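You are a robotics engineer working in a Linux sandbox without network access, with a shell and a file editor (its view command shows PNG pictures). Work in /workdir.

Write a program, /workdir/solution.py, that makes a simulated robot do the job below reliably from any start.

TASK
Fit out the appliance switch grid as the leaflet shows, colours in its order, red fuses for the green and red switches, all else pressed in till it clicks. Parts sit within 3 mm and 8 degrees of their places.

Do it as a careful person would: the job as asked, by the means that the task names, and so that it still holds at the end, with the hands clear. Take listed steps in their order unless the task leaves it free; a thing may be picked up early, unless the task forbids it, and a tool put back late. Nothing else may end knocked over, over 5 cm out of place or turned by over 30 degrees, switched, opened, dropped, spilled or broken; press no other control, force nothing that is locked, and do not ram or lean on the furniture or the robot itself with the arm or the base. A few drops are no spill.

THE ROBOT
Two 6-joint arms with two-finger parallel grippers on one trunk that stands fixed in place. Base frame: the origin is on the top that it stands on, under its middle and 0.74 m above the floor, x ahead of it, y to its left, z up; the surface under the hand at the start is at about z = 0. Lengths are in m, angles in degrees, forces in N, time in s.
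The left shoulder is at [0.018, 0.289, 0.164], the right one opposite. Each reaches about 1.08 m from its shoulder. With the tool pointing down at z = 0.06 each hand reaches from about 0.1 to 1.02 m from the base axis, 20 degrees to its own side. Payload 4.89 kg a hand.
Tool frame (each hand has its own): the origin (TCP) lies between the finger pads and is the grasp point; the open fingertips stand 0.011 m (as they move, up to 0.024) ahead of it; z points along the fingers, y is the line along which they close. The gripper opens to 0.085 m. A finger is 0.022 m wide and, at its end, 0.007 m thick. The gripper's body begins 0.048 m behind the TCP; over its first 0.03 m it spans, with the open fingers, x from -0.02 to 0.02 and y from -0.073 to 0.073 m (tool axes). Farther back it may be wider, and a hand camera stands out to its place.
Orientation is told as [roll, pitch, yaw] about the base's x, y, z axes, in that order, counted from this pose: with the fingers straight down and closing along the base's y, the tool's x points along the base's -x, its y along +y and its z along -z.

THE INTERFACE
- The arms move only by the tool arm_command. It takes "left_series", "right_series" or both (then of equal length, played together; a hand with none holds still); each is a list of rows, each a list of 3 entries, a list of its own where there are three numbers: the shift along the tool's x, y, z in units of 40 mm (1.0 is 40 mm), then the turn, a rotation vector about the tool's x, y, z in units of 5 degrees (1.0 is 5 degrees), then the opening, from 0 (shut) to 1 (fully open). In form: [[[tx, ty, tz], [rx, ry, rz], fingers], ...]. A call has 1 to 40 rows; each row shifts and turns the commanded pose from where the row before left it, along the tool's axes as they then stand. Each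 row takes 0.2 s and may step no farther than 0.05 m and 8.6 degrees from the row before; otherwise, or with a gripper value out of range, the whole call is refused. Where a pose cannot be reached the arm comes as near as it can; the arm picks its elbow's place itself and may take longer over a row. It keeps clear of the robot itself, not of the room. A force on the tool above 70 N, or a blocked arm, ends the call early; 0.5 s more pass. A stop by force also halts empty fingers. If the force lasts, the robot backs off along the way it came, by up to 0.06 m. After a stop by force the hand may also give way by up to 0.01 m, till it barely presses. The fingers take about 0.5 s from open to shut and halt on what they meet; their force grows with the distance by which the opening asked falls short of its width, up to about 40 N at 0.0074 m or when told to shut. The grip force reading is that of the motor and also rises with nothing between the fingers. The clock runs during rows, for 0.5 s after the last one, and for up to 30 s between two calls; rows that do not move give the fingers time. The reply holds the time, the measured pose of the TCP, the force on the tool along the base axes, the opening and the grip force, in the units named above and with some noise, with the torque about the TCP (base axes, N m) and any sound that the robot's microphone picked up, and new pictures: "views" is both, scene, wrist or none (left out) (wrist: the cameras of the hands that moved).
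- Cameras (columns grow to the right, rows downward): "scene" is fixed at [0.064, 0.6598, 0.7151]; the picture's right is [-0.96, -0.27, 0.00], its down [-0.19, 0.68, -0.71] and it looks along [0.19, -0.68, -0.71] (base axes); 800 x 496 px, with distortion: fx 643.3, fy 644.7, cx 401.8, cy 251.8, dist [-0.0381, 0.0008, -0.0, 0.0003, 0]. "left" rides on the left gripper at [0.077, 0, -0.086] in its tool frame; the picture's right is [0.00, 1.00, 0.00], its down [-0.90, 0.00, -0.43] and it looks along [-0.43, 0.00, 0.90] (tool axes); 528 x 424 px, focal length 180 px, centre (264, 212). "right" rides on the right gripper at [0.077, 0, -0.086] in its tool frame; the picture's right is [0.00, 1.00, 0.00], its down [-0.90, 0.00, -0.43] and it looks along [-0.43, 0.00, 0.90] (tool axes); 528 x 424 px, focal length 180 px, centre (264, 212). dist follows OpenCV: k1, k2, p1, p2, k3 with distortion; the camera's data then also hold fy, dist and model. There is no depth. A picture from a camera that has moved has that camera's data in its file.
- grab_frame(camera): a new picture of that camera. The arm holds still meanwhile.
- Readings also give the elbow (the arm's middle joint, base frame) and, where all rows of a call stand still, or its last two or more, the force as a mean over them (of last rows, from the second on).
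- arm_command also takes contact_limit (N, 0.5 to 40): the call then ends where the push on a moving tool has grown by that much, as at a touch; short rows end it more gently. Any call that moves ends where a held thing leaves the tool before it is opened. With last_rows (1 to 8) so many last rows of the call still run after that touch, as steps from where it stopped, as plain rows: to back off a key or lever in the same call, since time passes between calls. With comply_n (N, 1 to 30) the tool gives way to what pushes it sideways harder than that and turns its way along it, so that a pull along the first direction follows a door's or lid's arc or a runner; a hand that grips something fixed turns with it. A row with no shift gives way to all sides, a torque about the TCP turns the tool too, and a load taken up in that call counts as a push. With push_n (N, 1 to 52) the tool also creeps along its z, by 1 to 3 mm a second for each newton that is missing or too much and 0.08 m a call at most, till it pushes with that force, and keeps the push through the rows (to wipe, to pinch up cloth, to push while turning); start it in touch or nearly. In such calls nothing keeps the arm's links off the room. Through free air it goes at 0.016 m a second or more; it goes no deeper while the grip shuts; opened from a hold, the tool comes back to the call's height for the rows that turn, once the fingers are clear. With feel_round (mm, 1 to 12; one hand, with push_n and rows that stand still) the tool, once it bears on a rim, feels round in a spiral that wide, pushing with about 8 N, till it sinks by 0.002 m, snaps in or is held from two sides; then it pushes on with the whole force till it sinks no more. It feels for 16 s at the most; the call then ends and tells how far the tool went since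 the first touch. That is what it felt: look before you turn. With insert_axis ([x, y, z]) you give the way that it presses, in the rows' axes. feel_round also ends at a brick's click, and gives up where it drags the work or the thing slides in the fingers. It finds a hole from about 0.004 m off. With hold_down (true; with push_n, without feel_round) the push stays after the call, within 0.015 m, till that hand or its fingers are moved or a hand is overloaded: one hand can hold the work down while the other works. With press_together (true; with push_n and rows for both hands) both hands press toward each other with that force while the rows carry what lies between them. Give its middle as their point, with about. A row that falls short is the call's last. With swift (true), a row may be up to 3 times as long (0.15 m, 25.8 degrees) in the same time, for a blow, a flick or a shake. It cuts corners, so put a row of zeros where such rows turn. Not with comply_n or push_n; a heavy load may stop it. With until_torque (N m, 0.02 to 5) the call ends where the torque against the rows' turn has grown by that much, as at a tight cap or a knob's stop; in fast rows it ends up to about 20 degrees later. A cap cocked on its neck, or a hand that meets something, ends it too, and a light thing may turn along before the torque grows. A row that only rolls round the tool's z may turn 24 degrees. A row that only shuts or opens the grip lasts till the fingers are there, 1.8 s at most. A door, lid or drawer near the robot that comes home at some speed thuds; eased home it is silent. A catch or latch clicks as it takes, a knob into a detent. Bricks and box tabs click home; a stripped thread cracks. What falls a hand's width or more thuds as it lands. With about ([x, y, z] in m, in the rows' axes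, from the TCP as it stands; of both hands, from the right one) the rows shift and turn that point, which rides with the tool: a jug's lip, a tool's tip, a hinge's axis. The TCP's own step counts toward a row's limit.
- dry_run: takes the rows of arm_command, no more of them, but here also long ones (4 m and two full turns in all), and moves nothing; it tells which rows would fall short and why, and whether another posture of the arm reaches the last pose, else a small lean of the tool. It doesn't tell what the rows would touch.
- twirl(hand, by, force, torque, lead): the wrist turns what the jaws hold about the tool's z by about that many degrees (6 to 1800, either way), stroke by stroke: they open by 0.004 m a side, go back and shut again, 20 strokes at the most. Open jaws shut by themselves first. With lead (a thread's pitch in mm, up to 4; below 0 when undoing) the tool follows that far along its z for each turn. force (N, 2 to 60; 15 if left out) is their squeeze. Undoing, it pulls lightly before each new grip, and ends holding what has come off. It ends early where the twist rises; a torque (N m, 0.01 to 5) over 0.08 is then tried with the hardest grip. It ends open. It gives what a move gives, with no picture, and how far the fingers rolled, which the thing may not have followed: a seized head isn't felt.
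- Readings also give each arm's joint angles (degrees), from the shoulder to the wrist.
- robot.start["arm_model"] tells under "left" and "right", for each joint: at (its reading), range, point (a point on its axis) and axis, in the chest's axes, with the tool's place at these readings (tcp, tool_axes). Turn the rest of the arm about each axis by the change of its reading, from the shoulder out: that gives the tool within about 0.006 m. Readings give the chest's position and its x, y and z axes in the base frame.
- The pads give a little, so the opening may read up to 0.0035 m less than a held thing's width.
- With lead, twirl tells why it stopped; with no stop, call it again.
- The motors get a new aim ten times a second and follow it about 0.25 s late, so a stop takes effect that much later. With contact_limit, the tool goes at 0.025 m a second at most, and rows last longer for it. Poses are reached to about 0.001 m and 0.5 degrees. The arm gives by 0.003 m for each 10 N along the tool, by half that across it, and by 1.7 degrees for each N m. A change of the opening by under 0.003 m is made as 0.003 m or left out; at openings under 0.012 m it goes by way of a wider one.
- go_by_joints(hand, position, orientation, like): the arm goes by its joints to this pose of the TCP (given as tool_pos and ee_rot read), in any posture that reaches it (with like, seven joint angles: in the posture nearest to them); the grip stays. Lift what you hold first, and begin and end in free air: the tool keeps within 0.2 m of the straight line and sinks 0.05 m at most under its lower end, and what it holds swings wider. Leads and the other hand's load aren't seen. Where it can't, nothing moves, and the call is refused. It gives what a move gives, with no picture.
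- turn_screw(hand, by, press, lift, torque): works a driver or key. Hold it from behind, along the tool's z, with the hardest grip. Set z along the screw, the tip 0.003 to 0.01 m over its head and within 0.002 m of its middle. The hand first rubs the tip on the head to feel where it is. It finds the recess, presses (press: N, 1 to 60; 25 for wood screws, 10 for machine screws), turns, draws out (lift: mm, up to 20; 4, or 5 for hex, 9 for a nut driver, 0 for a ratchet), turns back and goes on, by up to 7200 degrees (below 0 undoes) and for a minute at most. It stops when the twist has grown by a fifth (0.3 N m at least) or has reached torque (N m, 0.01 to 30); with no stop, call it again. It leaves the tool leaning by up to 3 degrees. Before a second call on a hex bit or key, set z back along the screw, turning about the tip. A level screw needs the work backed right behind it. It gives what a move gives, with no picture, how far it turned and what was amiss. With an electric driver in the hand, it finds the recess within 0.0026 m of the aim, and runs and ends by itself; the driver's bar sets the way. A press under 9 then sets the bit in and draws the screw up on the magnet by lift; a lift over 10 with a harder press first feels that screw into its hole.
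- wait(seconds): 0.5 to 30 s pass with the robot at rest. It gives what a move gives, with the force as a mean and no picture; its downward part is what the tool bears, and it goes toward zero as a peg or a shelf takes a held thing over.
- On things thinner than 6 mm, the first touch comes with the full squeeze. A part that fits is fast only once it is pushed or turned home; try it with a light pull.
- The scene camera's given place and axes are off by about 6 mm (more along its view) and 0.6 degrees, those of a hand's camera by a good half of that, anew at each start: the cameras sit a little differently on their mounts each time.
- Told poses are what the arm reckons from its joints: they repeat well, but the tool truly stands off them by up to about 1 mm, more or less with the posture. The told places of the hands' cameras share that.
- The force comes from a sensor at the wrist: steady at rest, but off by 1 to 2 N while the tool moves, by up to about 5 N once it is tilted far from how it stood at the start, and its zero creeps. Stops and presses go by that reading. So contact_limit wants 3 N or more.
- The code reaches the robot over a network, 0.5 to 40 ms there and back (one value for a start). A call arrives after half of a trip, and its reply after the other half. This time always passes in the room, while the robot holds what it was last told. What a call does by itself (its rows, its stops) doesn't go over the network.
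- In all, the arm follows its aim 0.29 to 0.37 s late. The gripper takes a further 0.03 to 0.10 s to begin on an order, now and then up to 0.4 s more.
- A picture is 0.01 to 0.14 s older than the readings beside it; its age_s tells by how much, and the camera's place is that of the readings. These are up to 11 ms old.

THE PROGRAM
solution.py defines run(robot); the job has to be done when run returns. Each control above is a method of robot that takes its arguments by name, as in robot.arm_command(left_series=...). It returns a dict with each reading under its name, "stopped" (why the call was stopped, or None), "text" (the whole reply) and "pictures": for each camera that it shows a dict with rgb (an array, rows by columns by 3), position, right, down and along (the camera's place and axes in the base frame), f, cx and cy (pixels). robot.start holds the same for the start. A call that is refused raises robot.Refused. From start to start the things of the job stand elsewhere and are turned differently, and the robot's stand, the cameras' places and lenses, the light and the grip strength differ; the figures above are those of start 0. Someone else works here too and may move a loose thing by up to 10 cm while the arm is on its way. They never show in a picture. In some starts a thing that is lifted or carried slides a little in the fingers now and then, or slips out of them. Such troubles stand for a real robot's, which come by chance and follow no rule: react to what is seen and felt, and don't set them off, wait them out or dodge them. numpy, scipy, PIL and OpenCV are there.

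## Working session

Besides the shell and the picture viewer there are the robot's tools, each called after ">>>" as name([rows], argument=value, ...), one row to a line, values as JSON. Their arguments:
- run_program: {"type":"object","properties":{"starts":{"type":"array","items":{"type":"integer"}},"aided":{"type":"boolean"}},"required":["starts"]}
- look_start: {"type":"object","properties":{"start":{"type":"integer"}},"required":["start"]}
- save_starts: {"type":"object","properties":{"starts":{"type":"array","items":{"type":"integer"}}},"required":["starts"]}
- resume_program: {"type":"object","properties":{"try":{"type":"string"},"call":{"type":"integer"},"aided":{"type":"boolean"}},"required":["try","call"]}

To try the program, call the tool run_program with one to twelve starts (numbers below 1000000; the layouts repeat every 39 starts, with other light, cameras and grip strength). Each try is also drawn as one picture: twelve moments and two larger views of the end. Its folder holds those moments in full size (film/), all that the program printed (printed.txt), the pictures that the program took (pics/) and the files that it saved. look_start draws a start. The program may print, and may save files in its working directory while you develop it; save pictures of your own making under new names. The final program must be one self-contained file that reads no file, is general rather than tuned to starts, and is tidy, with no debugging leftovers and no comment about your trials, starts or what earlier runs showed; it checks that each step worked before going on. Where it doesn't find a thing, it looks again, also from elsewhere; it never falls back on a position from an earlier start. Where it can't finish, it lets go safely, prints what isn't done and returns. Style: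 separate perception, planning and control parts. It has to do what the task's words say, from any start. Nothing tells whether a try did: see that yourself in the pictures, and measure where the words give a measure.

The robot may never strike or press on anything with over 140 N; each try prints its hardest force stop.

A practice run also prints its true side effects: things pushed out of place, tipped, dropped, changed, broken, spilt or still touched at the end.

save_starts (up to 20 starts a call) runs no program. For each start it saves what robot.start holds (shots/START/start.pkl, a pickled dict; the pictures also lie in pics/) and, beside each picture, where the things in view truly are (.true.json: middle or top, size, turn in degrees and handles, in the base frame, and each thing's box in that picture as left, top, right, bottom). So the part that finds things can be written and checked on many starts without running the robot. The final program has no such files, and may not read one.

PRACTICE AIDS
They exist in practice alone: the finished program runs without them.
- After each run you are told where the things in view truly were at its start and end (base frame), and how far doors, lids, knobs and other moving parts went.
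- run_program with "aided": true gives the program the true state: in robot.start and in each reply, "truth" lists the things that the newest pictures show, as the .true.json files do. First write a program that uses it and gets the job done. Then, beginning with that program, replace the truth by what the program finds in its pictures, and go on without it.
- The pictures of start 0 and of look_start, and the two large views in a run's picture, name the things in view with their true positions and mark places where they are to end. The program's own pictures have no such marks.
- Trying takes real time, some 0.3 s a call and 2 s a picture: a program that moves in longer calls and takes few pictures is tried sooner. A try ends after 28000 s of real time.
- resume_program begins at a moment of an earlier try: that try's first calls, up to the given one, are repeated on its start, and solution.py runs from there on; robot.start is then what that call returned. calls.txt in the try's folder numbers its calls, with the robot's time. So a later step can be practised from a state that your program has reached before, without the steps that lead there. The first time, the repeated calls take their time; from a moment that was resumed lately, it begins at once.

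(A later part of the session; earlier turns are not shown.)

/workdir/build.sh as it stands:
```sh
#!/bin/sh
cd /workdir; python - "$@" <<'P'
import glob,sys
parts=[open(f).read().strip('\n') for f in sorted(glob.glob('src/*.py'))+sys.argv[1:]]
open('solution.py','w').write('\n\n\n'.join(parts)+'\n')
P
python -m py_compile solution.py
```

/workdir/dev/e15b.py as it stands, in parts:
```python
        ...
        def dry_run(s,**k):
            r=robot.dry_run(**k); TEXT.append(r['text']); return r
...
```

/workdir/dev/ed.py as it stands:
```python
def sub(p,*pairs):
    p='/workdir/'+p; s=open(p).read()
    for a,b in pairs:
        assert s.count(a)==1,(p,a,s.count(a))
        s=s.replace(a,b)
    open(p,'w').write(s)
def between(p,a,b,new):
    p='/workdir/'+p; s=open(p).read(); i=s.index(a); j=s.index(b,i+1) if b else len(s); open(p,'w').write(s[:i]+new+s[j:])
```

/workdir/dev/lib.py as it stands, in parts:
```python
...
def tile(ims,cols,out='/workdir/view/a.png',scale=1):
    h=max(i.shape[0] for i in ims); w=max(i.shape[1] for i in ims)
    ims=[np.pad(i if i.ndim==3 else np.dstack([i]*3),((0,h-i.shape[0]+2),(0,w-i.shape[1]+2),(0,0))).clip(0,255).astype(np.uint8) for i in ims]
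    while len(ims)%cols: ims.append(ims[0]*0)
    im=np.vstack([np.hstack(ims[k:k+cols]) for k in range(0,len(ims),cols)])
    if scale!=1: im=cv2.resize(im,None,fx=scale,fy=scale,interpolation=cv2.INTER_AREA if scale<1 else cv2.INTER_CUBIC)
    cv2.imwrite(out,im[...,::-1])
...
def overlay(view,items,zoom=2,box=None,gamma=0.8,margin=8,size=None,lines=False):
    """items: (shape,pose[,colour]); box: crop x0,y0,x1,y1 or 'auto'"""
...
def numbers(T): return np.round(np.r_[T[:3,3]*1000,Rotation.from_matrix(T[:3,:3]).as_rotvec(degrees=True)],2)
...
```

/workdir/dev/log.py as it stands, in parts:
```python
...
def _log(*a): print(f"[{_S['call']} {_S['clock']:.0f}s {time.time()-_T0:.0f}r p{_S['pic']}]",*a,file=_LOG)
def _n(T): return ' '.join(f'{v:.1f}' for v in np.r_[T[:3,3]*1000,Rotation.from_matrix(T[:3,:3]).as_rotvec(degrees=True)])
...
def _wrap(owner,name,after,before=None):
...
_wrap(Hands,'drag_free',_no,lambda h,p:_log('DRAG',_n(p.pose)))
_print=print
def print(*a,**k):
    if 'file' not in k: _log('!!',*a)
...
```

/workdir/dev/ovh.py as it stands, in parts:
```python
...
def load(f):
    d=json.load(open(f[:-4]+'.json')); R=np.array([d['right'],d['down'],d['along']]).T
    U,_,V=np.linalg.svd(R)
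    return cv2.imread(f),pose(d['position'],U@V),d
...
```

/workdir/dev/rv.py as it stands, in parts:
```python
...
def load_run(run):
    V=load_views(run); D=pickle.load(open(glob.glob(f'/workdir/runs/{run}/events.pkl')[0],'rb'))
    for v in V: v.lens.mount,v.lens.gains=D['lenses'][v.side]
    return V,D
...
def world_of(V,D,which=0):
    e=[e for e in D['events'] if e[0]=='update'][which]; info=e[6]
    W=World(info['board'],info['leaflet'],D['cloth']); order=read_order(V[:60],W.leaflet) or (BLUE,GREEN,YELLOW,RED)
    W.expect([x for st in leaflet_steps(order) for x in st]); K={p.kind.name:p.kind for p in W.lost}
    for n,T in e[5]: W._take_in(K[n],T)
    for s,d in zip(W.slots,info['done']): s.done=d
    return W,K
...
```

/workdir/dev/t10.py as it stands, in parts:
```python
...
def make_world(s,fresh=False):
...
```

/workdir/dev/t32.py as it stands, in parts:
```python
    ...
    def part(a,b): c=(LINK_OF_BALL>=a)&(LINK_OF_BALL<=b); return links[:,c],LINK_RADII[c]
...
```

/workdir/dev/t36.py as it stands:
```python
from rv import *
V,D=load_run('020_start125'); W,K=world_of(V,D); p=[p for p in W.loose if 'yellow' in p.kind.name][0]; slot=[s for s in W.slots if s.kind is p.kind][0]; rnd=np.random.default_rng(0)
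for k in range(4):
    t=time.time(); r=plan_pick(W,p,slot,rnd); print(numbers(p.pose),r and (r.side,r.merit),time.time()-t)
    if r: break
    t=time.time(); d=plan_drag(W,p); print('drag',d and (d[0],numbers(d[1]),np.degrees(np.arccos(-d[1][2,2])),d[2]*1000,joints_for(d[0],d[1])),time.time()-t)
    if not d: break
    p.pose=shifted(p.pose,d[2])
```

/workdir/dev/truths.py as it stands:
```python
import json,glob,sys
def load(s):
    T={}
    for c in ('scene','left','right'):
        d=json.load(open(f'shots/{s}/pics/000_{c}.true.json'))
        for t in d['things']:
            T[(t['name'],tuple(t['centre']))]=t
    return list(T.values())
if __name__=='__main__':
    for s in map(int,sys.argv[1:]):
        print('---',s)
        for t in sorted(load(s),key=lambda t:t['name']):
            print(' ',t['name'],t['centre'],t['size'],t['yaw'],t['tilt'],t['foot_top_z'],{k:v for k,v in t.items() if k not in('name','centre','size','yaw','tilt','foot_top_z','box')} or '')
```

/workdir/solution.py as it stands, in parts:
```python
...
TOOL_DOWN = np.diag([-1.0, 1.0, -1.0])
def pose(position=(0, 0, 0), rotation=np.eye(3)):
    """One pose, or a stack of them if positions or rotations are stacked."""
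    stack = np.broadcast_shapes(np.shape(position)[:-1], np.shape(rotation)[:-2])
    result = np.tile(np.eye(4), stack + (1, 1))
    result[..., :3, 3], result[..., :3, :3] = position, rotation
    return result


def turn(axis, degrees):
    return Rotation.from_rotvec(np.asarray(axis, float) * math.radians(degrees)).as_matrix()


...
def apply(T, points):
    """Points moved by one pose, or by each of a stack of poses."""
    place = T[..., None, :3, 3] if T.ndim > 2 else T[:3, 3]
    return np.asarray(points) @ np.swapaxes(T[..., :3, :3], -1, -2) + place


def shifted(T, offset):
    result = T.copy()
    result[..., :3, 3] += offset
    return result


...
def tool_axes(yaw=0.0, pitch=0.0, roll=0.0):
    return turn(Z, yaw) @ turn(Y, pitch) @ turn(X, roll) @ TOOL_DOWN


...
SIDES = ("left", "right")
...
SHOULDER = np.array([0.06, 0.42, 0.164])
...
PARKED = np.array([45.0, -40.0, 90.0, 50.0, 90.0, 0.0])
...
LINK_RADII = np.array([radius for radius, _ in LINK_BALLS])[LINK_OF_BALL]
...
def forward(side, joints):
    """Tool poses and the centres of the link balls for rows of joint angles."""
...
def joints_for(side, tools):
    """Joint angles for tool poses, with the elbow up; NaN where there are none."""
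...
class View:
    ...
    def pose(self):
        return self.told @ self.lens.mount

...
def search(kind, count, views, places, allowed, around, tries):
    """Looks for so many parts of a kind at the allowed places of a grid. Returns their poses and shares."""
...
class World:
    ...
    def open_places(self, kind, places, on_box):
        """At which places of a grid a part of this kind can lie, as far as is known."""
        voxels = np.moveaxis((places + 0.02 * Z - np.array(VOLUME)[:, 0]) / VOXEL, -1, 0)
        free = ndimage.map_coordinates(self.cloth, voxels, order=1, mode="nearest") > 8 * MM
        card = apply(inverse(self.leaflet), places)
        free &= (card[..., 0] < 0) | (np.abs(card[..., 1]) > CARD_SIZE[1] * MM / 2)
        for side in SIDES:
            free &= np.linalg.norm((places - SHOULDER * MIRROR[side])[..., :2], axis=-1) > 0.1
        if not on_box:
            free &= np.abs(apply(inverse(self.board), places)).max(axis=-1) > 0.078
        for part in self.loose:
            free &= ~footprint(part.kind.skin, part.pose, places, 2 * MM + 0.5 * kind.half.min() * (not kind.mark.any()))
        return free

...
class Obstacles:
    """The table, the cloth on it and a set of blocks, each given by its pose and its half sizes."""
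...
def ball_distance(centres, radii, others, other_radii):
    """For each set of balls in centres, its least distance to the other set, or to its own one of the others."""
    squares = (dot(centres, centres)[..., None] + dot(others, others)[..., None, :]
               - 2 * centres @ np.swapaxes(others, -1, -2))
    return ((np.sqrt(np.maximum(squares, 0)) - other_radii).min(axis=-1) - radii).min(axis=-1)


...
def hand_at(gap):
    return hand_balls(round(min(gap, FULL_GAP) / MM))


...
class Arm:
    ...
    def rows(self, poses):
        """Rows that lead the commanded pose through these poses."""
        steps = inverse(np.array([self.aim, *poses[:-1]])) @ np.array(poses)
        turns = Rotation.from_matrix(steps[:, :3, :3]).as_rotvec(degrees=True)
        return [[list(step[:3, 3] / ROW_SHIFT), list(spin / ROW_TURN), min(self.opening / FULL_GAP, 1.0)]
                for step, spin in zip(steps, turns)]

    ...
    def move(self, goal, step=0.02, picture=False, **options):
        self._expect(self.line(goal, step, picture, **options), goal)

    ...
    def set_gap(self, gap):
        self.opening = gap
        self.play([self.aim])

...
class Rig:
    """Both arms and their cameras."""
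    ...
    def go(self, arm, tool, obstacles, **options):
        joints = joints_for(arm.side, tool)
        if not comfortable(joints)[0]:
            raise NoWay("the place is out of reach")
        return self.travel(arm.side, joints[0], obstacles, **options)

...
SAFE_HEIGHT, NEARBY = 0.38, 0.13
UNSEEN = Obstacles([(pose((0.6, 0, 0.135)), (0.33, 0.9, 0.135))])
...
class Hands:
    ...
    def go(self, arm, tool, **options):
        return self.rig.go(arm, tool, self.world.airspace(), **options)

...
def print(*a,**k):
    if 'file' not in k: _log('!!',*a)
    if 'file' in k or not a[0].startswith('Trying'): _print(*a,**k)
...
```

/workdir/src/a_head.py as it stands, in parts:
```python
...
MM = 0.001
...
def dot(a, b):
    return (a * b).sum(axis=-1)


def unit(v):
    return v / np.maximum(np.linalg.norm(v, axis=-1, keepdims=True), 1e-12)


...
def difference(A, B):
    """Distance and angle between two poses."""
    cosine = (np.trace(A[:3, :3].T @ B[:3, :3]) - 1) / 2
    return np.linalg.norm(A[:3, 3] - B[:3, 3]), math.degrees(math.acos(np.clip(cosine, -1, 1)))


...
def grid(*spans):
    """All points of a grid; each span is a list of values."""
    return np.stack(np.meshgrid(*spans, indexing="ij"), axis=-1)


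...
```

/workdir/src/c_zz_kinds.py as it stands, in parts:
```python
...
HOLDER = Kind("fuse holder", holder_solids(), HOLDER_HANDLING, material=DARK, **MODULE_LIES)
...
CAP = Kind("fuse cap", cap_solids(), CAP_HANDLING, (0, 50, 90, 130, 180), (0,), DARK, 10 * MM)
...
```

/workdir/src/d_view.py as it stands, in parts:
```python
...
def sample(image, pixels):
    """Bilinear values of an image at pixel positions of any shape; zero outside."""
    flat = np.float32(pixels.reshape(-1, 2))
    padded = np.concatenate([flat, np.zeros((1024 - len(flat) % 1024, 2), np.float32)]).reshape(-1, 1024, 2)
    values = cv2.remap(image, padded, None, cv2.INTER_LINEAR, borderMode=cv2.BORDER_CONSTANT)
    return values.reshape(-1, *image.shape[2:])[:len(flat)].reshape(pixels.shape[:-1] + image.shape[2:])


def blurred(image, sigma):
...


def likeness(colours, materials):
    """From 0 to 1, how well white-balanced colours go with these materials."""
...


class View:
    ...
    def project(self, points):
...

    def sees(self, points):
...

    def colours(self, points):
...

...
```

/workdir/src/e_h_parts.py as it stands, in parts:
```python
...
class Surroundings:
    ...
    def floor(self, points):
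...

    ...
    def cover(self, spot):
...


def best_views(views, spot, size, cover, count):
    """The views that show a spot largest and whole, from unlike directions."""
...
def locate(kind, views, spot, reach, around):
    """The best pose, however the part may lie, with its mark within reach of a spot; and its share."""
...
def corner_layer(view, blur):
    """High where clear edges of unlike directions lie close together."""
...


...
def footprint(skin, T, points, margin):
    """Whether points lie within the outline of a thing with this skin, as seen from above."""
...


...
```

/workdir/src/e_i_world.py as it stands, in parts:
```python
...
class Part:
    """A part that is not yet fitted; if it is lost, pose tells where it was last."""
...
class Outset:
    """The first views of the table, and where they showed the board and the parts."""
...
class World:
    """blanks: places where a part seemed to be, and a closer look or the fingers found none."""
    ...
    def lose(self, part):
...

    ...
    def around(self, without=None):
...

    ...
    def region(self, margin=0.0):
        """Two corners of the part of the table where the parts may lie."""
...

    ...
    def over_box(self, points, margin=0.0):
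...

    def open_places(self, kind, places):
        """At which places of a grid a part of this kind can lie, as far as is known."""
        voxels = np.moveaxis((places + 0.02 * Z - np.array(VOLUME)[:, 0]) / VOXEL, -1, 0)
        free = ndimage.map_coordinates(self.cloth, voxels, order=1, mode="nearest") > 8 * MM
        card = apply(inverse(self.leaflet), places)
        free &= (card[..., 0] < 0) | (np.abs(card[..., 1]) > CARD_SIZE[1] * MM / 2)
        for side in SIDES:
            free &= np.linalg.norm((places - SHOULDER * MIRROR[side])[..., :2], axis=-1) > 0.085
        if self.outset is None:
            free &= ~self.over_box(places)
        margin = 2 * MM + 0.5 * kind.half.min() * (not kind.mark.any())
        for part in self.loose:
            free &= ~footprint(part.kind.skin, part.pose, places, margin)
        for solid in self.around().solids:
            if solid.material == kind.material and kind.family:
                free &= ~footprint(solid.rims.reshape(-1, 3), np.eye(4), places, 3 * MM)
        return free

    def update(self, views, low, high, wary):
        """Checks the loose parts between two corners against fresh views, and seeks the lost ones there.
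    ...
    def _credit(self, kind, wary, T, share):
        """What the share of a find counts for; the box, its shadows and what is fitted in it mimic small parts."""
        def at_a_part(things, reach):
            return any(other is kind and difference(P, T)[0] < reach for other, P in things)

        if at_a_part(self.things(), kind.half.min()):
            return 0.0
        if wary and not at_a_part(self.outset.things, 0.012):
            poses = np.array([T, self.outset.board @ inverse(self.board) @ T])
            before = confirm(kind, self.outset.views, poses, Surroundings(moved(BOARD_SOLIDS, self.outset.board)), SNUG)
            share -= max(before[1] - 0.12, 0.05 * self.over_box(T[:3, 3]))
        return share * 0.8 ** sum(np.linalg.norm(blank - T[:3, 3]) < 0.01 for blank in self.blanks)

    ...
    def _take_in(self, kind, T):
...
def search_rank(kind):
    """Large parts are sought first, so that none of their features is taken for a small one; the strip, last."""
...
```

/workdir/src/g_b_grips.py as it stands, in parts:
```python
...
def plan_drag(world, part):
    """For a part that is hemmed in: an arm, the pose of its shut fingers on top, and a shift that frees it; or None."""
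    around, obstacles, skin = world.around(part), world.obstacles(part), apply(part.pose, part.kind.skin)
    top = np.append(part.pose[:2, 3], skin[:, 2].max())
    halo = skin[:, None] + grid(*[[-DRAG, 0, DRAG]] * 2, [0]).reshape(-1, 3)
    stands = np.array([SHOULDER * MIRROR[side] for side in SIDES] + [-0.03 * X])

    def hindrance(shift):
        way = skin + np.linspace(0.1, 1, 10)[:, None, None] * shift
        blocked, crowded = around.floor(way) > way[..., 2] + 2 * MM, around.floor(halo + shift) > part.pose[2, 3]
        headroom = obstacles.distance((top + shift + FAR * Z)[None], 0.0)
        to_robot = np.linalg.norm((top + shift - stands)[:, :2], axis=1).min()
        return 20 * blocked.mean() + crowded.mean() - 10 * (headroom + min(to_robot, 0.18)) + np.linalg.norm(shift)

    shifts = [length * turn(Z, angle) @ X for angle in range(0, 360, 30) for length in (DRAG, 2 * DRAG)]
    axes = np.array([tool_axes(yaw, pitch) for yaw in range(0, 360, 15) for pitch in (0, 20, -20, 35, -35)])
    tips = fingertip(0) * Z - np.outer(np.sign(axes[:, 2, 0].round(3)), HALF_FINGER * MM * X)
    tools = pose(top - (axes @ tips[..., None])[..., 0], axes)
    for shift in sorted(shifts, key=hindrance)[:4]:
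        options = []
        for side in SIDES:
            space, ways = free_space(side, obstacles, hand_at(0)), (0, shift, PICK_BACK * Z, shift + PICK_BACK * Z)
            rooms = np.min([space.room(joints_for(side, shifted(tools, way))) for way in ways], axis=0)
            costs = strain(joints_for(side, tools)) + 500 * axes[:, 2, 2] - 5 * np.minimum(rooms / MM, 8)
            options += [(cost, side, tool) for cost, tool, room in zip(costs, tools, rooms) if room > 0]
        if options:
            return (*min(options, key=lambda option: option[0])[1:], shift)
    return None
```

View /workdir/view/a.png

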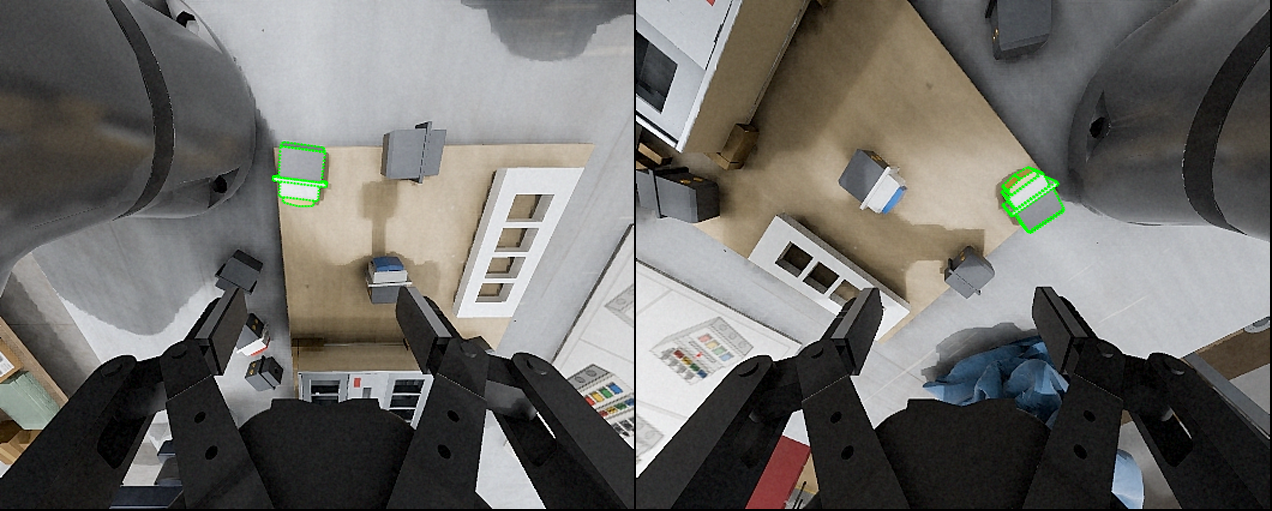

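```bash
cd /workdir/dev && cat > e16.py <<'E'
import re
def run(robot):
    rig=Rig(robot)
    for arm in rig.arms.values(): arm.move(shifted(arm.aim,(SAFE_HEIGHT-arm.aim[2,3])*Z))
    out=open('probe.txt','w',buffering=1)
    for side in SIDES:
        arm=rig.arms[side]
        rig.go(arm,pose((0.30,0.36,0.33) if side=='left' else (0.33,0.28,0.36),tool_axes(0)),UNSEEN if 0 else Obstacles([(pose((0.6,0,0.1)),(0.33,0.9,0.1))]))
        for gap in (0,0.046):
          arm.set_gap(gap)
          for az in (-20,-50):
            rad=turn(Z,az)@X
            for tilt in (0,25,50):
              for spin in (0,90,180):
                R=turn(Z,az)@turn(Y,tilt)@turn(Z,spin)@TOOL_DOWN
                rs=np.arange(0.2,0.085,-0.003)
                tools=pose(SHOULDER*(1,1,0)+np.outer(rs,rad)+0.04*Z,R)
                j=joints_for(side,tools)
                txt=robot.dry_run(**{side+'_series':arm.rows(list(tools))})['text']
                m=re.search(r'rows? (\d+)',txt); k=int(m.group(1))-1 if m and 'fall short' in txt else len(rs)-1
                T,l=forward(side,j[k:k+1]); h=hand_at(gap); hb=apply(T,h[:,:3])
                ped=forward('left',PARKED)[1][:,:5]
                d=ball_distance(hb,h[:,3],ped,LINK_RADII[:5])[0]
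                print(side,gap,az,tilt,spin,f'r {rs[k]*1000:.0f} model {d*1000:.0f}',j[k].round(),txt[:200].replace('\n',' '),file=out)
E
cd .. && cp solution.py /tmp/solution_prev.py && ./build.sh dev/e16.py
```

```text
(no output)
```

>>> run_program(starts=[0])

```text
start 0: the program ran to its end; ended at 25 s after 86 calls; force stops 0; side effects: none; picture: runs/021_start0/film.png
truly, at the start (base frame, m): brown fuse middle [0.24, -0.207, 0.025], turned -90.0 degrees; red fuse middle [0.24, -0.165, 0.025], turned -90.0 degrees; brown fuse middle [0.24, -0.249, 0.025], turned -90.0 degrees; red fuse middle [0.24, -0.291, 0.025], turned -90.0 degrees; blue fridge switch middle [0.246, 0.144, 0.025], turned -113.0 degrees; fuse holder middle [0.319, 0.125, 0.024], turned 38.0 degrees; fuse cap middle [0.487, -0.064, 0.009], turned 98.0 degrees; green hood switch middle [0.162, -0.102, 0.013], turned 59.0 degrees; fuse holder middle [0.171, -0.023, 0.012], turned 171.0 degrees; fuse cap middle [0.346, -0.2, 0.021], turned 76.0 degrees; yellow washer switch middle [0.245, 0.223, 0.034], turned -90.0 degrees; fuse holder middle [0.185, 0.157, 0.019], turned -180.0 degrees; fuse cap middle [0.308, -0.243, 0.021], turned -108.0 degrees; red hob switch middle [0.166, 0.064, 0.013], turned 124.0 degrees; fuse holder middle [0.184, 0.22, 0.019], turned -170.0 degrees; fuse cap middle [0.273, -0.232, 0.021], turned 159.0 degrees
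truly, at the end (base frame, m): brown fuse middle [0.24, -0.207, 0.025], turned -90.0 degrees; red fuse middle [0.24, -0.165, 0.025], turned -90.0 degrees; brown fuse middle [0.24, -0.249, 0.025], turned -90.0 degrees; red fuse middle [0.24, -0.291, 0.025], turned -90.0 degrees; blue fridge switch middle [0.246, 0.144, 0.025], turned -113.0 degrees; fuse holder middle [0.319, 0.125, 0.024], turned 38.0 degrees; fuse cap middle [0.487, -0.064, 0.009], turned 98.0 degrees; green hood switch middle [0.162, -0.102, 0.013], turned 59.0 degrees; fuse holder middle [0.171, -0.023, 0.012], turned 171.0 degrees; fuse cap middle [0.346, -0.2, 0.021], turned 76.0 degrees; yellow washer switch middle [0.245, 0.223, 0.034], turned -90.0 degrees; fuse holder middle [0.185, 0.157, 0.019], turned -180.0 degrees; fuse cap middle [0.308, -0.243, 0.021], turned -108.0 degrees; red hob switch middle [0.166, 0.064, 0.013], turned 124.0 degrees; fuse holder middle [0.184, 0.22, 0.019], turned -170.0 degrees; fuse cap middle [0.273, -0.232, 0.021], turned 159.0 degrees
```

```bash
cd /workdir && cut -c1-175 runs/021_start0/probe.txt | sed 's/  */ /g' | awk 'NR<3{print} {print $1,$2,$3,$4,$5,$7,$9, ($0 ~ /itself|body|own/ ? "self":"other")}' | column -c 200
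```

```text
bash: column: command not found
```

```bash
cd /workdir && sed 's/  */ /g' runs/021_start0/probe.txt | awk 'NR==1||NR==40{print} {printf "%s %s %s %s %s r%s m%s %s%s", substr($1,1,1),$2,$3,$4,$5,$7,$9, ($0 ~ /itself|body|own/ ? "self":"other"), (NR%3? " | ":"\n")}'
```

```text
left 0 -20 0 0 r 200 model 35 [-22. -44. 163. 118. 90. -42.] left hand would fall short: row 1, 2, 3, 4, 5, 6, 7, 8, 9, 10, 11, 12, 13, 14, 15, 16, 17, 18, 19, 20, 21, 22, 23, 24, 25, 26, 27, 28, 29, 30, 31, 32, 33, 34, 35, 36, 37, 38, 39 (row 1: the arm would 
l 0 -20 0 0 r200 m35 other | l 0 -20 0 90 r200 m68 other | l 0 -20 0 180 r200 m85 other
l 0 -20 25 0 r131 m16 self | l 0 -20 25 90 r125 m30 self | l 0 -20 25 180 r116 m22 self
l 0 -20 50 0 r110 m9 self | l 0 -20 50 90 r107 m10 self | l 0 -20 50 180 r110 m9 self
l 0 -50 0 0 r200 m35 other | l 0 -50 0 90 r200 m68 other | l 0 -50 0 180 r200 m85 other
l 0 -50 25 0 r131 m16 self | l 0 -50 25 90 r125 m30 self | l 0 -50 25 180 r116 m22 self
l 0 -50 50 0 r122 m21 self | l 0 -50 50 90 r119 m21 self | l 0 -50 50 180 r122 m21 self
l 0.046 -20 0 0 r200 m35 other | l 0.046 -20 0 90 r200 m65 other | l 0.046 -20 0 180 r200 m85 other
l 0.046 -20 25 0 r131 m16 self | l 0.046 -20 25 90 r125 m14 self | l 0.046 -20 25 180 r119 m28 self
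l 0.046 -20 50 0 r116 m20 self | l 0.046 -20 50 90 r125 m16 self | l 0.046 -20 50 180 r116 m20 self
l 0.046 -50 0 0 r200 m35 other | l 0.046 -50 0 90 r200 m65 other | l 0.046 -50 0 180 r200 m85 other
l 0.046 -50 25 0 r131 m16 self | l 0.046 -50 25 90 r137 m25 self | l 0.046 -50 25 180 r119 m28 self
l 0.046 -50 50 0 r119 m23 self | l 0.046 -50 50 90 r134 m25 self | l 0.046 -50 50 180 r119 m23 self
r 0 -20 0 0 r173 m8 other | r 0 -20 0 90 r128 m1 self | r 0 -20 0 180 r131 m17 other
right 0 -20 25 0 r 122 model 7 [ 65. 50. 65. 113. 65. 84.] right hand would fall short: row 27, 28, 29, 30, 31, 32, 33, 34, 35, 36, 37, 38, 39 (row 27: the arm would meet the other arm; short by 0.003 m and 0.0 degrees; no clear posture reaches the last pose 
r 0 -20 25 0 r122 m7 other | r 0 -20 25 90 r107 m13 self | r 0 -20 25 180 r104 m10 self
r 0 -20 50 0 r113 m12 self | r 0 -20 50 90 r110 m13 self | r 0 -20 50 180 r113 m12 self
r 0 -50 0 0 r176 m11 other | r 0 -50 0 90 r140 m12 self | r 0 -50 0 180 r134 m20 other
r 0 -50 25 0 r122 m7 other | r 0 -50 25 90 r116 m21 self | r 0 -50 25 180 r116 m22 self
r 0 -50 50 0 r125 m24 self | r 0 -50 50 90 r119 m21 self | r 0 -50 50 180 r125 m24 self
r 0.046 -20 0 0 r173 m8 other | r 0.046 -20 0 90 r146 m13 self | r 0.046 -20 0 180 r131 m17 other
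r 0.046 -20 25 0 r122 m7 other | r 0.046 -20 25 90 r128 m17 self | r 0.046 -20 25 180 r107 m17 self
r 0.046 -20 50 0 r116 m20 self | r 0.046 -20 50 90 r125 m16 self | r 0.046 -20 50 180 r116 m20 self
r 0.046 -50 0 0 r176 m11 other | r 0.046 -50 0 90 r155 m22 self | r 0.046 -50 0 180 r134 m20 other
r 0.046 -50 25 0 r122 m7 other | r 0.046 -50 25 90 r137 m25 self | r 0.046 -50 25 180 r110 m19 self
r 0.046 -50 50 0 r119 m23 self | r 0.046 -50 50 90 r134 m25 self | r 0.046 -50 50 180 r119 m23 self
```

```bash
cd /workdir/dev && python - <<'E'
from ed import *
sub('src/g_b_grips.py',("(0, 20, -20, 35, -35)","(0, 25, -25, 48, -48)"),
("""    for shift in sorted(shifts, key=hindrance)[:4]:
        options = []
""","""    for lead, shift in itertools.product((0, 0.4, 0.7), sorted(shifts, key=hindrance)[:3]):
        options, tools = [], shifted(on_top, lead * part.kind.half.min() * unit(shift))
"""),("    tools = pose(top - (axes","    on_top = pose(top - (axes"))
E
python t36.py
```

```text
[ 172.94  379.03   25.84   -7.24 -118.8   127.35] None 6.9553446769714355
drag ('left', array([ 180.32,  365.68,   64.11, -113.2 ,   86.86,   50.4 ]), np.float64(48.00000000000001), array([ 27.7128, -16.    ,   0.    ]), array([[ 25.4965, -12.3492, 151.0797, 102.9301, 124.4107, 141.9196]])) 0.7531557083129883
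[ 200.65  363.03   25.84   -7.24 -118.8   127.35] ('right', np.float64(10.281029244130007)) 5.078180551528931
```

```bash
cd /workdir/dev && python - <<'E'
from ed import *
sub('dev/log.py',("_print=print\n","""_wrap(World,'_credit',lambda r,b,t,w,kind,wary,T,share:_log(f'   credit {kind.name} {share:.2f}>{r:.2f}',_n(T)) if w.outset is not None else _EV.append(('first',kind.name,[-1],T,share)))
_wrap(_G,'plan_pick',lambda r,b,t,w,part,slot,rnd:_log(f'   plan_pick {part.kind.name} {t:.0f}s',r and round(r.merit),_n(part.pose)) if r is None or t>25 else None)
_print=print
"""))
E
cat > t38.py <<'E'
from rv import *
# replay of later searches with the new update
run=sys.argv[1]; V,D=load_run(run); ups=[e for e in D['events'] if e[0]=='update']
old=World._credit
def cr(w,kind,wary,T,share):
    r=old(w,kind,wary,T,share); print(f'      {kind.name} {share:.2f}>{r:.2f}',numbers(T)[:3]); return r
World._credit=cr
W0,K=world_of(V,D,0)
for spec in sys.argv[2:]:
    i,name=spec.split(':'); i=int(i); e=ups[i]; W,K=world_of(V,D,i)
    W.outset=Outset([V[k] for k in ups[0][2]],W0.board,[(K[p.kind.name],p.pose) for p in W0.loose]); W.lost=[]
    prev=[(n,T) for n,T in ups[i-1][5]]
    new=[p for p in W.loose if p.kind.name==name and not any(n==name and difference(T,p.pose)[0]<0.004 for n,T in prev)]
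    p=new[0] if new else Part(K[name],pose((0.3,0,0.2))); print(i,len(e[2]),name,'was found at',numbers(p.pose)[:3]); W.lose(p); p.pose=pose((0.3,0,0.2)); t=time.time()
    W.update([V[k] for k in e[2]],e[3],e[4],True); print('   ->',p in W.loose and numbers(p.pose),[q.kind.name for q in W.lost],f'{time.time()-t:.0f}s',flush=True)
E
grep -h "update" ../runs/020_start123/log.txt | cat -n | cut -c1-170 | head -16; grep -h "update" ../runs/020_start120/log.txt | cat -n | cut -c1-170
```

```text
     1	[92 153s 655r p43] update 32 views [ 0.05 -0.33] [0.5  0.45] 487s lost [] new []
     2	[327 634s 1337r p104] update 10 views [0.03 0.13] [0.23 0.39] 6s lost [] new [('fuse holder', '103.8 263.9 13.4 -77.9 42.4 -45.9')]
     3	[365 716s 1440r p118] update 10 views [0.03 0.13] [0.23 0.39] 13s lost [] new [('fuse holder', '103.5 264.2 13.3 48.4 88.9 95.6')]
     4	[441 883s 1662r p151] update 29 views [ 0.05 -0.33] [0.5  0.45] 39s lost ['fuse holder'] new []
     5	[527 1092s 1928r p193] update 42 views [ 0.03 -0.48] [0.58 0.6 ] 37s lost [] new [('fuse holder', '146.1 20.8 46.5 124.7 124.6 3.7')]
     6	[601 1270s 2126r p226] update 29 views [ 0.05 -0.33] [0.5  0.45] 38s lost [] new [('fuse holder', '103.5 265.1 13.5 -78.7 42.9 -44.7')]
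     7	[759 1661s 2694r p271] update 11 views [ 0.16 -0.06] [0.42 0.2 ] 21s lost ['red fuse'] new []
     8	[819 1799s 2837r p300] update 29 views [ 0.05 -0.33] [0.5  0.45] 34s lost [] new [('red fuse', '228.2 114.1 51.9 76.1 78.4 -65.3')]
     9	[869 1928s 2997r p319] update 11 views [ 0.16 -0.08] [0.42 0.18] 19s lost ['red fuse'] new [('brown fuse', '163.7 -24.2 12.4 125.5 -3.5 125.6')]
    10	[917 2050s 3140r p338] update 11 views [ 0.1  -0.02] [0.36 0.24] 18s lost ['red fuse'] new [('red fuse', '290.4 16.2 65.3 42.3 -19.0 127.8')]
    11	[949 2135s 3250r p352] update 11 views [ 0.16 -0.11] [0.42 0.15] 34s lost [] new [('red fuse', '283.8 70.3 70.8 24.0 -126.3 21.9')]
    12	[996 2264s 3497r p369] update 11 views [ 0.21 -0.28] [ 0.47 -0.02] 7s lost [] new [('red fuse', '339.3 -150.1 15.2 -67.8 70.2 67.6')]
    13	[1072 2434s 3691r p402] update 29 views [ 0.05 -0.33] [0.5  0.45] 26s lost [] new [('brown fuse', '188.2 -208.3 14.2 4.8 89.9 3.6')]
    14	[1148 2622s 4223r p435] update 29 views [ 0.05 -0.33] [0.5  0.45] 17s lost [] new [('red fuse', '344.8 -151.1 15.2 69.3 -67.2 63.2')]
    15	[1222 2802s 5309r p467] update 29 views [ 0.05 -0.33] [0.5  0.45] 13s lost [] new [('red fuse', '353.2 -151.6 15.2 70.5 67.9 -69.1')]
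    16	[1298 2980s 5765r p500] update 29 views [ 0.05 -0.33] [0.5  0.45] 13s lost [] new [('red fuse', '362.9 -151.5 15.2 73.7 66.3 -73.6')]
     1	[92 159s 619r p43] update 32 views [ 0.1  -0.38] [0.54 0.4 ] 429s lost [] new []
     2	[291 600s 1199r p94] update 11 views [0.18 0.02] [0.44 0.28] 5s lost [] new [('fuse holder', '313.8 150.1 25.2 0.6 -123.4 130.9')]
     3	[379 792s 1450r p121] update 11 views [ 0.21 -0.16] [0.47 0.1 ] 3s lost [] new [('fuse holder', '334.4 -32.5 57.3 -58.1 0.1 169.7')]
     4	[468 971s 1828r p149] update 11 views [0.19 0.05] [0.45 0.31] 83s lost ['cover plate'] new []
     5	[528 1118s 1975r p178] update 29 views [ 0.1  -0.38] [0.54 0.4 ] 14s lost [] new [('cover plate', '420.6 -188.9 25.1 0.0 0.3 -0.9')]
     6	[644 1388s 2356r p214] update 11 views [ 0.21 -0.11] [0.47 0.15] 23s lost [] new [('red fuse', '333.5 19.7 70.1 143.7 36.9 -66.0')]
     7	[725 1616s 2671r p243] update 11 views [ 0.21 -0.11] [0.47 0.15] 6s lost [] new [('red fuse', '338.6 17.4 64.7 -65.5 -74.4 -73.7')]
     8	[803 1812s 3187r p275] update 29 views [ 0.1  -0.38] [0.54 0.4 ] 18s lost [] new [('red fuse', '345.9 19.8 65.2 -71.5 -66.0 -66.6')]
     9	[898 2043s 3633r p312] update 29 views [ 0.1  -0.38] [0.54 0.4 ] 6s lost [] new [('red fuse', '394.8 -193.3 15.2 -124.3 7.1 124.4')]
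    10	[1023 2438s 4740r p350] update 11 views [ 0.28 -0.32] [ 0.54 -0.06] 2s lost [] new [('fuse cap', '405.5 -191.8 20.0 -1.6 -90.0 3.8')]
```

```bash
cd /workdir/dev && (python t38.py 020_start123 "7:red fuse" "8:brown fuse" "11:red fuse" "12:brown fuse" "4:fuse holder" > /tmp/a.txt 2>&1 &  python t38.py 020_start120 "1:fuse holder" "2:fuse holder" "7:red fuse" "8:red fuse" "9:fuse cap" > /tmp/b.txt 2>&1; wait; cat /tmp/a.txt /tmp/b.txt | grep -v '0\.[01][0-9]>')
```

```text
7 29 red fuse was found at [228.24 114.05  51.86]
      red fuse 0.26>0.21 [295.06  79.07  70.43]
   -> False ['red fuse'] 6s
8 11 brown fuse was found at [163.67 -24.16  12.39]
      brown fuse 0.34>0.21 [178.98 -79.52  25.2 ]
      brown fuse 0.37>0.20 [163.67 -24.16  12.39]
      brown fuse 0.32>0.32 [351.36 -77.96  19.1 ]
      brown fuse 0.34>0.20 [318.27 -24.33  13.68]
      brown fuse 0.37>0.25 [178.84 -86.58  25.2 ]
      brown fuse 0.30>0.17 [185.86 -48.1   19.28]
   -> [351.36 -77.96  19.1    1.79 -90.    -3.09] [] 8s
11 11 red fuse was found at [ 339.27 -150.08   15.2 ]
      red fuse 0.52>0.45 [ 339.27 -150.08   15.2 ]
      brown fuse 0.35>0.28 [316.16 -30.47  23.74]
      brown fuse 0.38>0.30 [309.04 -30.72  15.2 ]
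      brown fuse 0.38>0.32 [316.59 -30.47  22.82]
      brown fuse 0.35>0.16 [291.83 -24.93  15.2 ]
      brown fuse 0.27>0.13 [208.18 -87.65  19.06]
      brown fuse 0.35>0.28 [301.18 -30.92  15.21]
      brown fuse 0.39>0.31 [310.73 -30.67  18.87]
      brown fuse 0.30>0.22 [ 206.46 -167.3    16.93]
      brown fuse 0.34>0.24 [ 203.42 -198.49   15.17]
   -> [ 339.27 -150.08   15.2   -67.76   70.19   67.59] [] 10s
12 29 brown fuse was found at [ 188.18 -208.31   14.22]
      brown fuse 0.43>0.31 [172.   -61.75  22.54]
      brown fuse 0.42>0.32 [311.18 -31.54  15.21]
      brown fuse 0.39>0.12 [ 188.18 -208.31   14.22]
      brown fuse 0.33>0.31 [360.58 189.1   15.2 ]
      brown fuse 0.38>0.37 [347.71 201.91  13.39]
   -> [347.71 201.91  13.39  -5.4   76.45   3.32] ['red fuse'] 14s
4 42 fuse holder was found at [146.09  20.84  46.46]
      fuse holder 0.37>0.37 [ 140.4  -454.01   24.09]
   -> [ 140.4  -454.01   24.09 -101.75 -105.29   39.61] [] 19s
1 11 fuse holder was found at [313.83 150.14  25.22]
      fuse holder 0.42>0.42 [313.83 150.14  25.22]
   -> [ 313.83  150.14   25.22    0.65 -123.41  130.94] [] 5s
2 11 fuse holder was found at [334.39 -32.49  57.32]
      fuse holder 0.53>0.48 [334.39 -32.5   57.3 ]
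   -> [334.39 -32.5   57.3  -58.12   0.15 169.64] [] 3s
7 29 red fuse was found at [345.89  19.76  65.18]
      red fuse 0.32>0.27 [346.45  19.23  70.32]
      red fuse 0.64>0.59 [345.91  19.31  65.2 ]
   -> [345.91  19.31  65.2   69.63 -69.61  71.15] [] 4s
8 29 red fuse was found at [ 394.77 -193.35   15.2 ]
      red fuse 0.56>0.55 [ 394.77 -193.35   15.2 ]
   -> [ 394.77 -193.35   15.2  -124.35    7.06  124.4 ] [] 3s
9 11 fuse cap was found at [ 405.54 -191.77   19.99]
      fuse cap 0.52>0.52 [ 405.54 -191.77   19.99]
   -> [ 405.54 -191.77   19.99   -1.62  -90.01    3.82] [] 1s
```

```bash
cd /workdir/dev && python - <<'E'
from ed import *
sub('src/e_i_world.py',("axis=-1) > 0.085","axis=-1) > 0.1"),
("            share -= max(before[1] - 0.12, 0.05 * self.over_box(T[:3, 3]))\n","            share -= max(before[1] - 0.12, 0.05 * self.over_box(T[:3, 3])) + 0.07 * kind.slim\n"))
E
cd .. && ./build.sh dev/log.py && python -m pyflakes solution.py 2>/dev/null | head; cd dev; cat > t39.py <<'E'
from t10 import *
for s in map(int,sys.argv[1:]):
    t=time.time(); W,V,order=make_world(s,True); print(s,[p.kind.name for p in W.lost],f'{time.time()-t:.0f}s',flush=True)
E
(python t10.py 78 79 92 93 94 > /tmp/a.txt 2>&1 & python t10.py 98 99 103 104 115 > /tmp/b.txt 2>&1; wait; cat /tmp/a.txt /tmp/b.txt)
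```

```text
Traceback (most recent call last):
  File "/workdir/dev/t10.py", line 14, in <module>
    t=time.time(); W,V,order=make_world(s,True); T=truths.load(s%39); txt=''
                                                   ~~~~~~~~~~~^^^^^^
  File "/workdir/dev/truths.py", line 5, in load
    d=json.load(open(f'shots/{s}/pics/000_{c}.true.json'))
                ~~~~^^^^^^^^^^^^^^^^^^^^^^^^^^^^^^^^^^^^^
FileNotFoundError: [Errno 2] No such file or directory: 'shots/0/pics/000_scene.true.json'
Traceback (most recent call last):
  File "/workdir/dev/t10.py", line 14, in <module>
    t=time.time(); W,V,order=make_world(s,True); T=truths.load(s%39); txt=''
                                                   ~~~~~~~~~~~^^^^^^
  File "/workdir/dev/truths.py", line 5, in load
    d=json.load(open(f'shots/{s}/pics/000_{c}.true.json'))
                ~~~~^^^^^^^^^^^^^^^^^^^^^^^^^^^^^^^^^^^^^
FileNotFoundError: [Errno 2] No such file or directory: 'shots/20/pics/000_scene.true.json'
```

```bash
cd /workdir/dev && sed -i "s#f'shots/#f'/workdir/shots/#" truths.py && (python t10.py 78 79 92 93 94 > /tmp/a.txt 2>&1 & python t10.py 98 99 103 104 115 > /tmp/b.txt 2>&1; wait; cat /tmp/a.txt /tmp/b.txt)
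```

```text
78 [9, 10, 11, 12] 85s lost [] 
/workdir/dev/t10.py:16: RuntimeWarning: invalid value encountered in arccos
  U,k=p.pose,p.kind; e=min(T,key=lambda t:np.linalg.norm(t['centre']-U[:3,3])); d=np.linalg.norm(e['centre']-U[:3,3])*1000; tilt=np.degrees(np.arccos(U[2,2]))
79 [9, 10, 11, 12] 58s lost ['fuse holder', 'fuse holder'] 
92 [9, 10, 11, 12] 63s lost [] 
93 [9, 10, 11, 12] 33s lost []  brown fuse(!1,nan/0) red fuse(!1,nan/0) brown fuse(!1,nan/0) red fuse(!1,nan/0)
94 [9, 10, 11, 12] 46s lost []  brown fuse(!1,nan/0) red fuse(!1,nan/0) brown fuse(!1,nan/0)
/workdir/dev/t10.py:16: RuntimeWarning: invalid value encountered in arccos
  U,k=p.pose,p.kind; e=min(T,key=lambda t:np.linalg.norm(t['centre']-U[:3,3])); d=np.linalg.norm(e['centre']-U[:3,3])*1000; tilt=np.degrees(np.arccos(U[2,2]))
98 [9, 10, 11, 12] 33s lost []  brown fuse(!1,nan/0) red fuse(!1,nan/0) brown fuse(!1,nan/0) red fuse(!1,nan/0)
99 [9, 10, 11, 12] 61s lost []  red fuse(!1,nan/0) brown fuse(!1,nan/0)
103 [9, 10, 11, 12] 35s lost []  brown fuse(!1,nan/0) brown fuse(!1,nan/0) red fuse(!1,nan/0)
104 [9, 10, 11, 12] 38s lost [] 
115 [9, 10, 11, 12] 61s lost [] 
```

```bash
cd /workdir/dev && cat > t40.py <<'E'
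from t10 import *
s=int(sys.argv[1]); W,V,order=make_world(s); print(len(V))
print([(p.kind.name,numbers(p.pose)[:3]) for p in W.loose if 'holder' in p.kind.name]); ims=[]
for t in truths.load(s%39):
    if t['name']=='fuse holder':
        c=np.array(t['centre']); T,sh=locate(HOLDER,V[10:],c,HOLDER.reach,World(W.board,W.leaflet,None).around()); print(c,t['tilt'],numbers(T),sh)
        ims+=[overlay(v,[(HOLDER.shape,T)],box='auto',size=200,margin=14) for v in best_views(V[10:],c,0.02,W.around().cover(c),6)]
tile(ims,6)
E
python t40.py 79; head -3 ../runs/019_start79/log.txt | cut -c1-200
```

```text
38
[('fuse holder', array([318.91, 297.27,  25.17])), ('fuse holder', array([325.37, 135.73,  32.24]))]
[0.325 0.135 0.031] 0 [325.39 135.63  32.17  -0.28   0.04  -0.41] 0.3805922624816506
[0.325 0.181 0.031] 0 [325.57 181.47  31.58   0.07   0.23 179.93] 0.3175188048461684
[0.153 0.234 0.012] 87 [153.24 234.63  13.15 -46.2   92.28 -97.18] 0.48380431902101123
[0.319 0.297 0.024] 87 [318.85 297.3   25.34 -76.99  47.12 -50.49] 0.4355050415106227
[92 161s 263r p43] update 32 views [ 0.1  -0.38] [0.53 0.4 ] 109s lost ['fuse holder'] new []
[152 301s 381r p72] update 29 views [ 0.1  -0.38] [0.53 0.4 ] 7s lost [] new [('fuse holder', '153.5 234.6 13.2 82.8 37.1 43.6')]
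[152 301s 385r p72] PICK blue switch right at 175.2 104.5 13.7 7.1 -120.8 -127.1 w 32.0 open 35.0 merit 27 tilt 3
```

View /workdir/view/a.png

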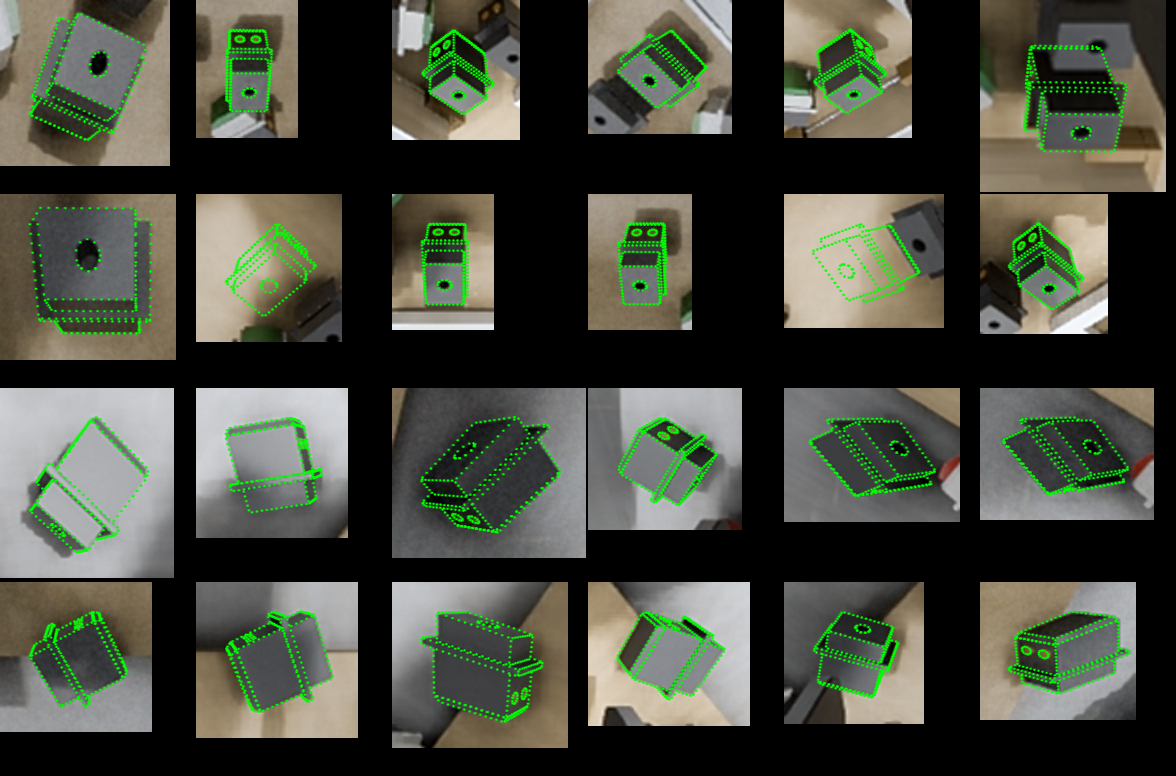

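```bash
cd /workdir/dev && cat > t41.py <<'E'
from t10 import *
from rv import load_run,world_of
def maps(kind, views, places, around):
    core = kind.half.min()
    heights = np.linspace(core, kind.half[2] + kind.mark[2], 3)[:, None, None] + around.floor(places)
    points, sums = places + heights[..., None] * Z, np.zeros((5, *heights.shape))
    for view in views:
        rays = points - view.eye
        weights = view.sees(points) * (unit(rays)[..., 2] < -0.6) * (0.04 / dot(rays, rays)) ** 2
        seen = points[weights > 0]
        corners = sample(corner_layer(view, 5 + 4 * (core > 10 * MM)), view.project(seen))
        l=likeness(view.colours(seen), kind.material)
        sums[:, weights > 0] += weights[weights > 0] * [l, np.sqrt(np.abs(corners)), np.ones(len(seen)),l/np.sqrt(weights[weights>0]),1/np.sqrt(weights[weights>0])]
    f=lambda a:np.array([blurred(level, core / (7 * MM)) for level in a])
    return f(sums[0]/(sums[2]+.02)),f(sums[1]/(sums[2]+.02)),f(sums[3]/(sums[4]+.1))
VAR={'now':lambda t,c,u:t**2*c,'lin':lambda t,c,u:t*c,'fl':lambda t,c,u:(t+.3)**2*c,'u':lambda t,c,u:u**2*c,'ulin':lambda t,c,u:u*c,'uc2':lambda t,c,u:u*c*c}
for s in sys.argv[1:]:
    if '_' in s: V,D=load_run(s); W,K=world_of(V,D); V=V[:43]
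    else: W,V,order=make_world(int(s))
    if s=='79': W._take_in(HOLDER,pose((.153,.234,.013),turn(Y,90)))
    places=grid(*(np.arange(a,b,3*MM) for a,b in zip(*W.region())),[0.0])[:,:,0]; allp=W.loose; txt=s
    for kind in (HOLDER,CAP):
        W.loose=[p for p in allp if search_rank(p.kind)<search_rank(kind) or p.kind.homes]; own=[p for p in allp if p.kind is kind]
        M=maps(kind,V[10:],places,W.around()); ok=W.open_places(kind,places); txt+=' |'
        for n,f in VAR.items():
            b=f(*M).max(0); pr=b*np.where(b==ndimage.maximum_filter(b,5),1,.4)*ok; left=list(own)
            for k in range(1,100):
                spot=places[np.unravel_index(pr.argmax(),pr.shape)]; pr[np.linalg.norm(places-spot,axis=-1)<.9*kind.reach]=0
                for p in left:
                    if np.linalg.norm((p.pose[:3,3]-spot)[:2])<kind.reach*1.2: left.remove(p); pr[footprint(kind.skin,p.pose,places,2*MM)]=0; break
                if not left: break
            txt+=f' {n}{k}'
    print(txt,flush=True)
E
(python t41.py 78 79 92 93 94 020_start120 020_start121 020_start125 > /tmp/a.txt 2>&1 & python t41.py 98 99 103 104 115 020_start122 020_start123 > /tmp/b.txt 2>&1; wait; cat /tmp/a.txt /tmp/b.txt)
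```

```text
78 | now21 lin21 fl25 u21 ulin17 uc223 | now4 lin4 fl4 u4 ulin4 uc24
79 | now74 lin70 fl63 u39 ulin37 uc244 | now9 lin5 fl6 u6 ulin4 uc24
92 | now7 lin5 fl5 u5 ulin5 uc214 | now19 lin6 fl4 u20 ulin4 uc24
93 | now12 lin13 fl6 u8 ulin8 uc29 | now5 lin4 fl4 u4 ulin4 uc24
94 | now23 lin19 fl25 u23 ulin21 uc219 | now4 lin4 fl4 u4 ulin4 uc24
020_start120 | now22 lin20 fl20 u23 ulin21 uc219 | now4 lin4 fl4 u4 ulin4 uc24
020_start121 | now13 lin16 fl14 u12 ulin14 uc223 | now5 lin5 fl5 u5 ulin5 uc25
020_start125 | now74 lin42 fl33 u38 ulin35 uc234 | now4 lin4 fl4 u4 ulin4 uc24
98 | now26 lin31 fl26 u20 ulin27 uc221 | now4 lin4 fl4 u4 ulin4 uc24
99 | now38 lin46 fl43 u40 ulin43 uc233 | now6 lin6 fl6 u6 ulin6 uc24
103 | now25 lin29 fl28 u27 ulin27 uc222 | now4 lin4 fl4 u4 ulin4 uc24
104 | now20 lin18 fl20 u20 ulin16 uc216 | now4 lin4 fl4 u5 ulin5 uc25
115 | now26 lin35 fl25 u21 ulin25 uc233 | now4 lin4 fl4 u4 ulin4 uc24
020_start122 | now26 lin29 fl27 u8 ulin16 uc238 | now4 lin4 fl4 u4 ulin4 uc24
020_start123 | now45 lin40 fl40 u43 ulin44 uc245 | now4 lin4 fl4 u4 ulin4 uc24
```

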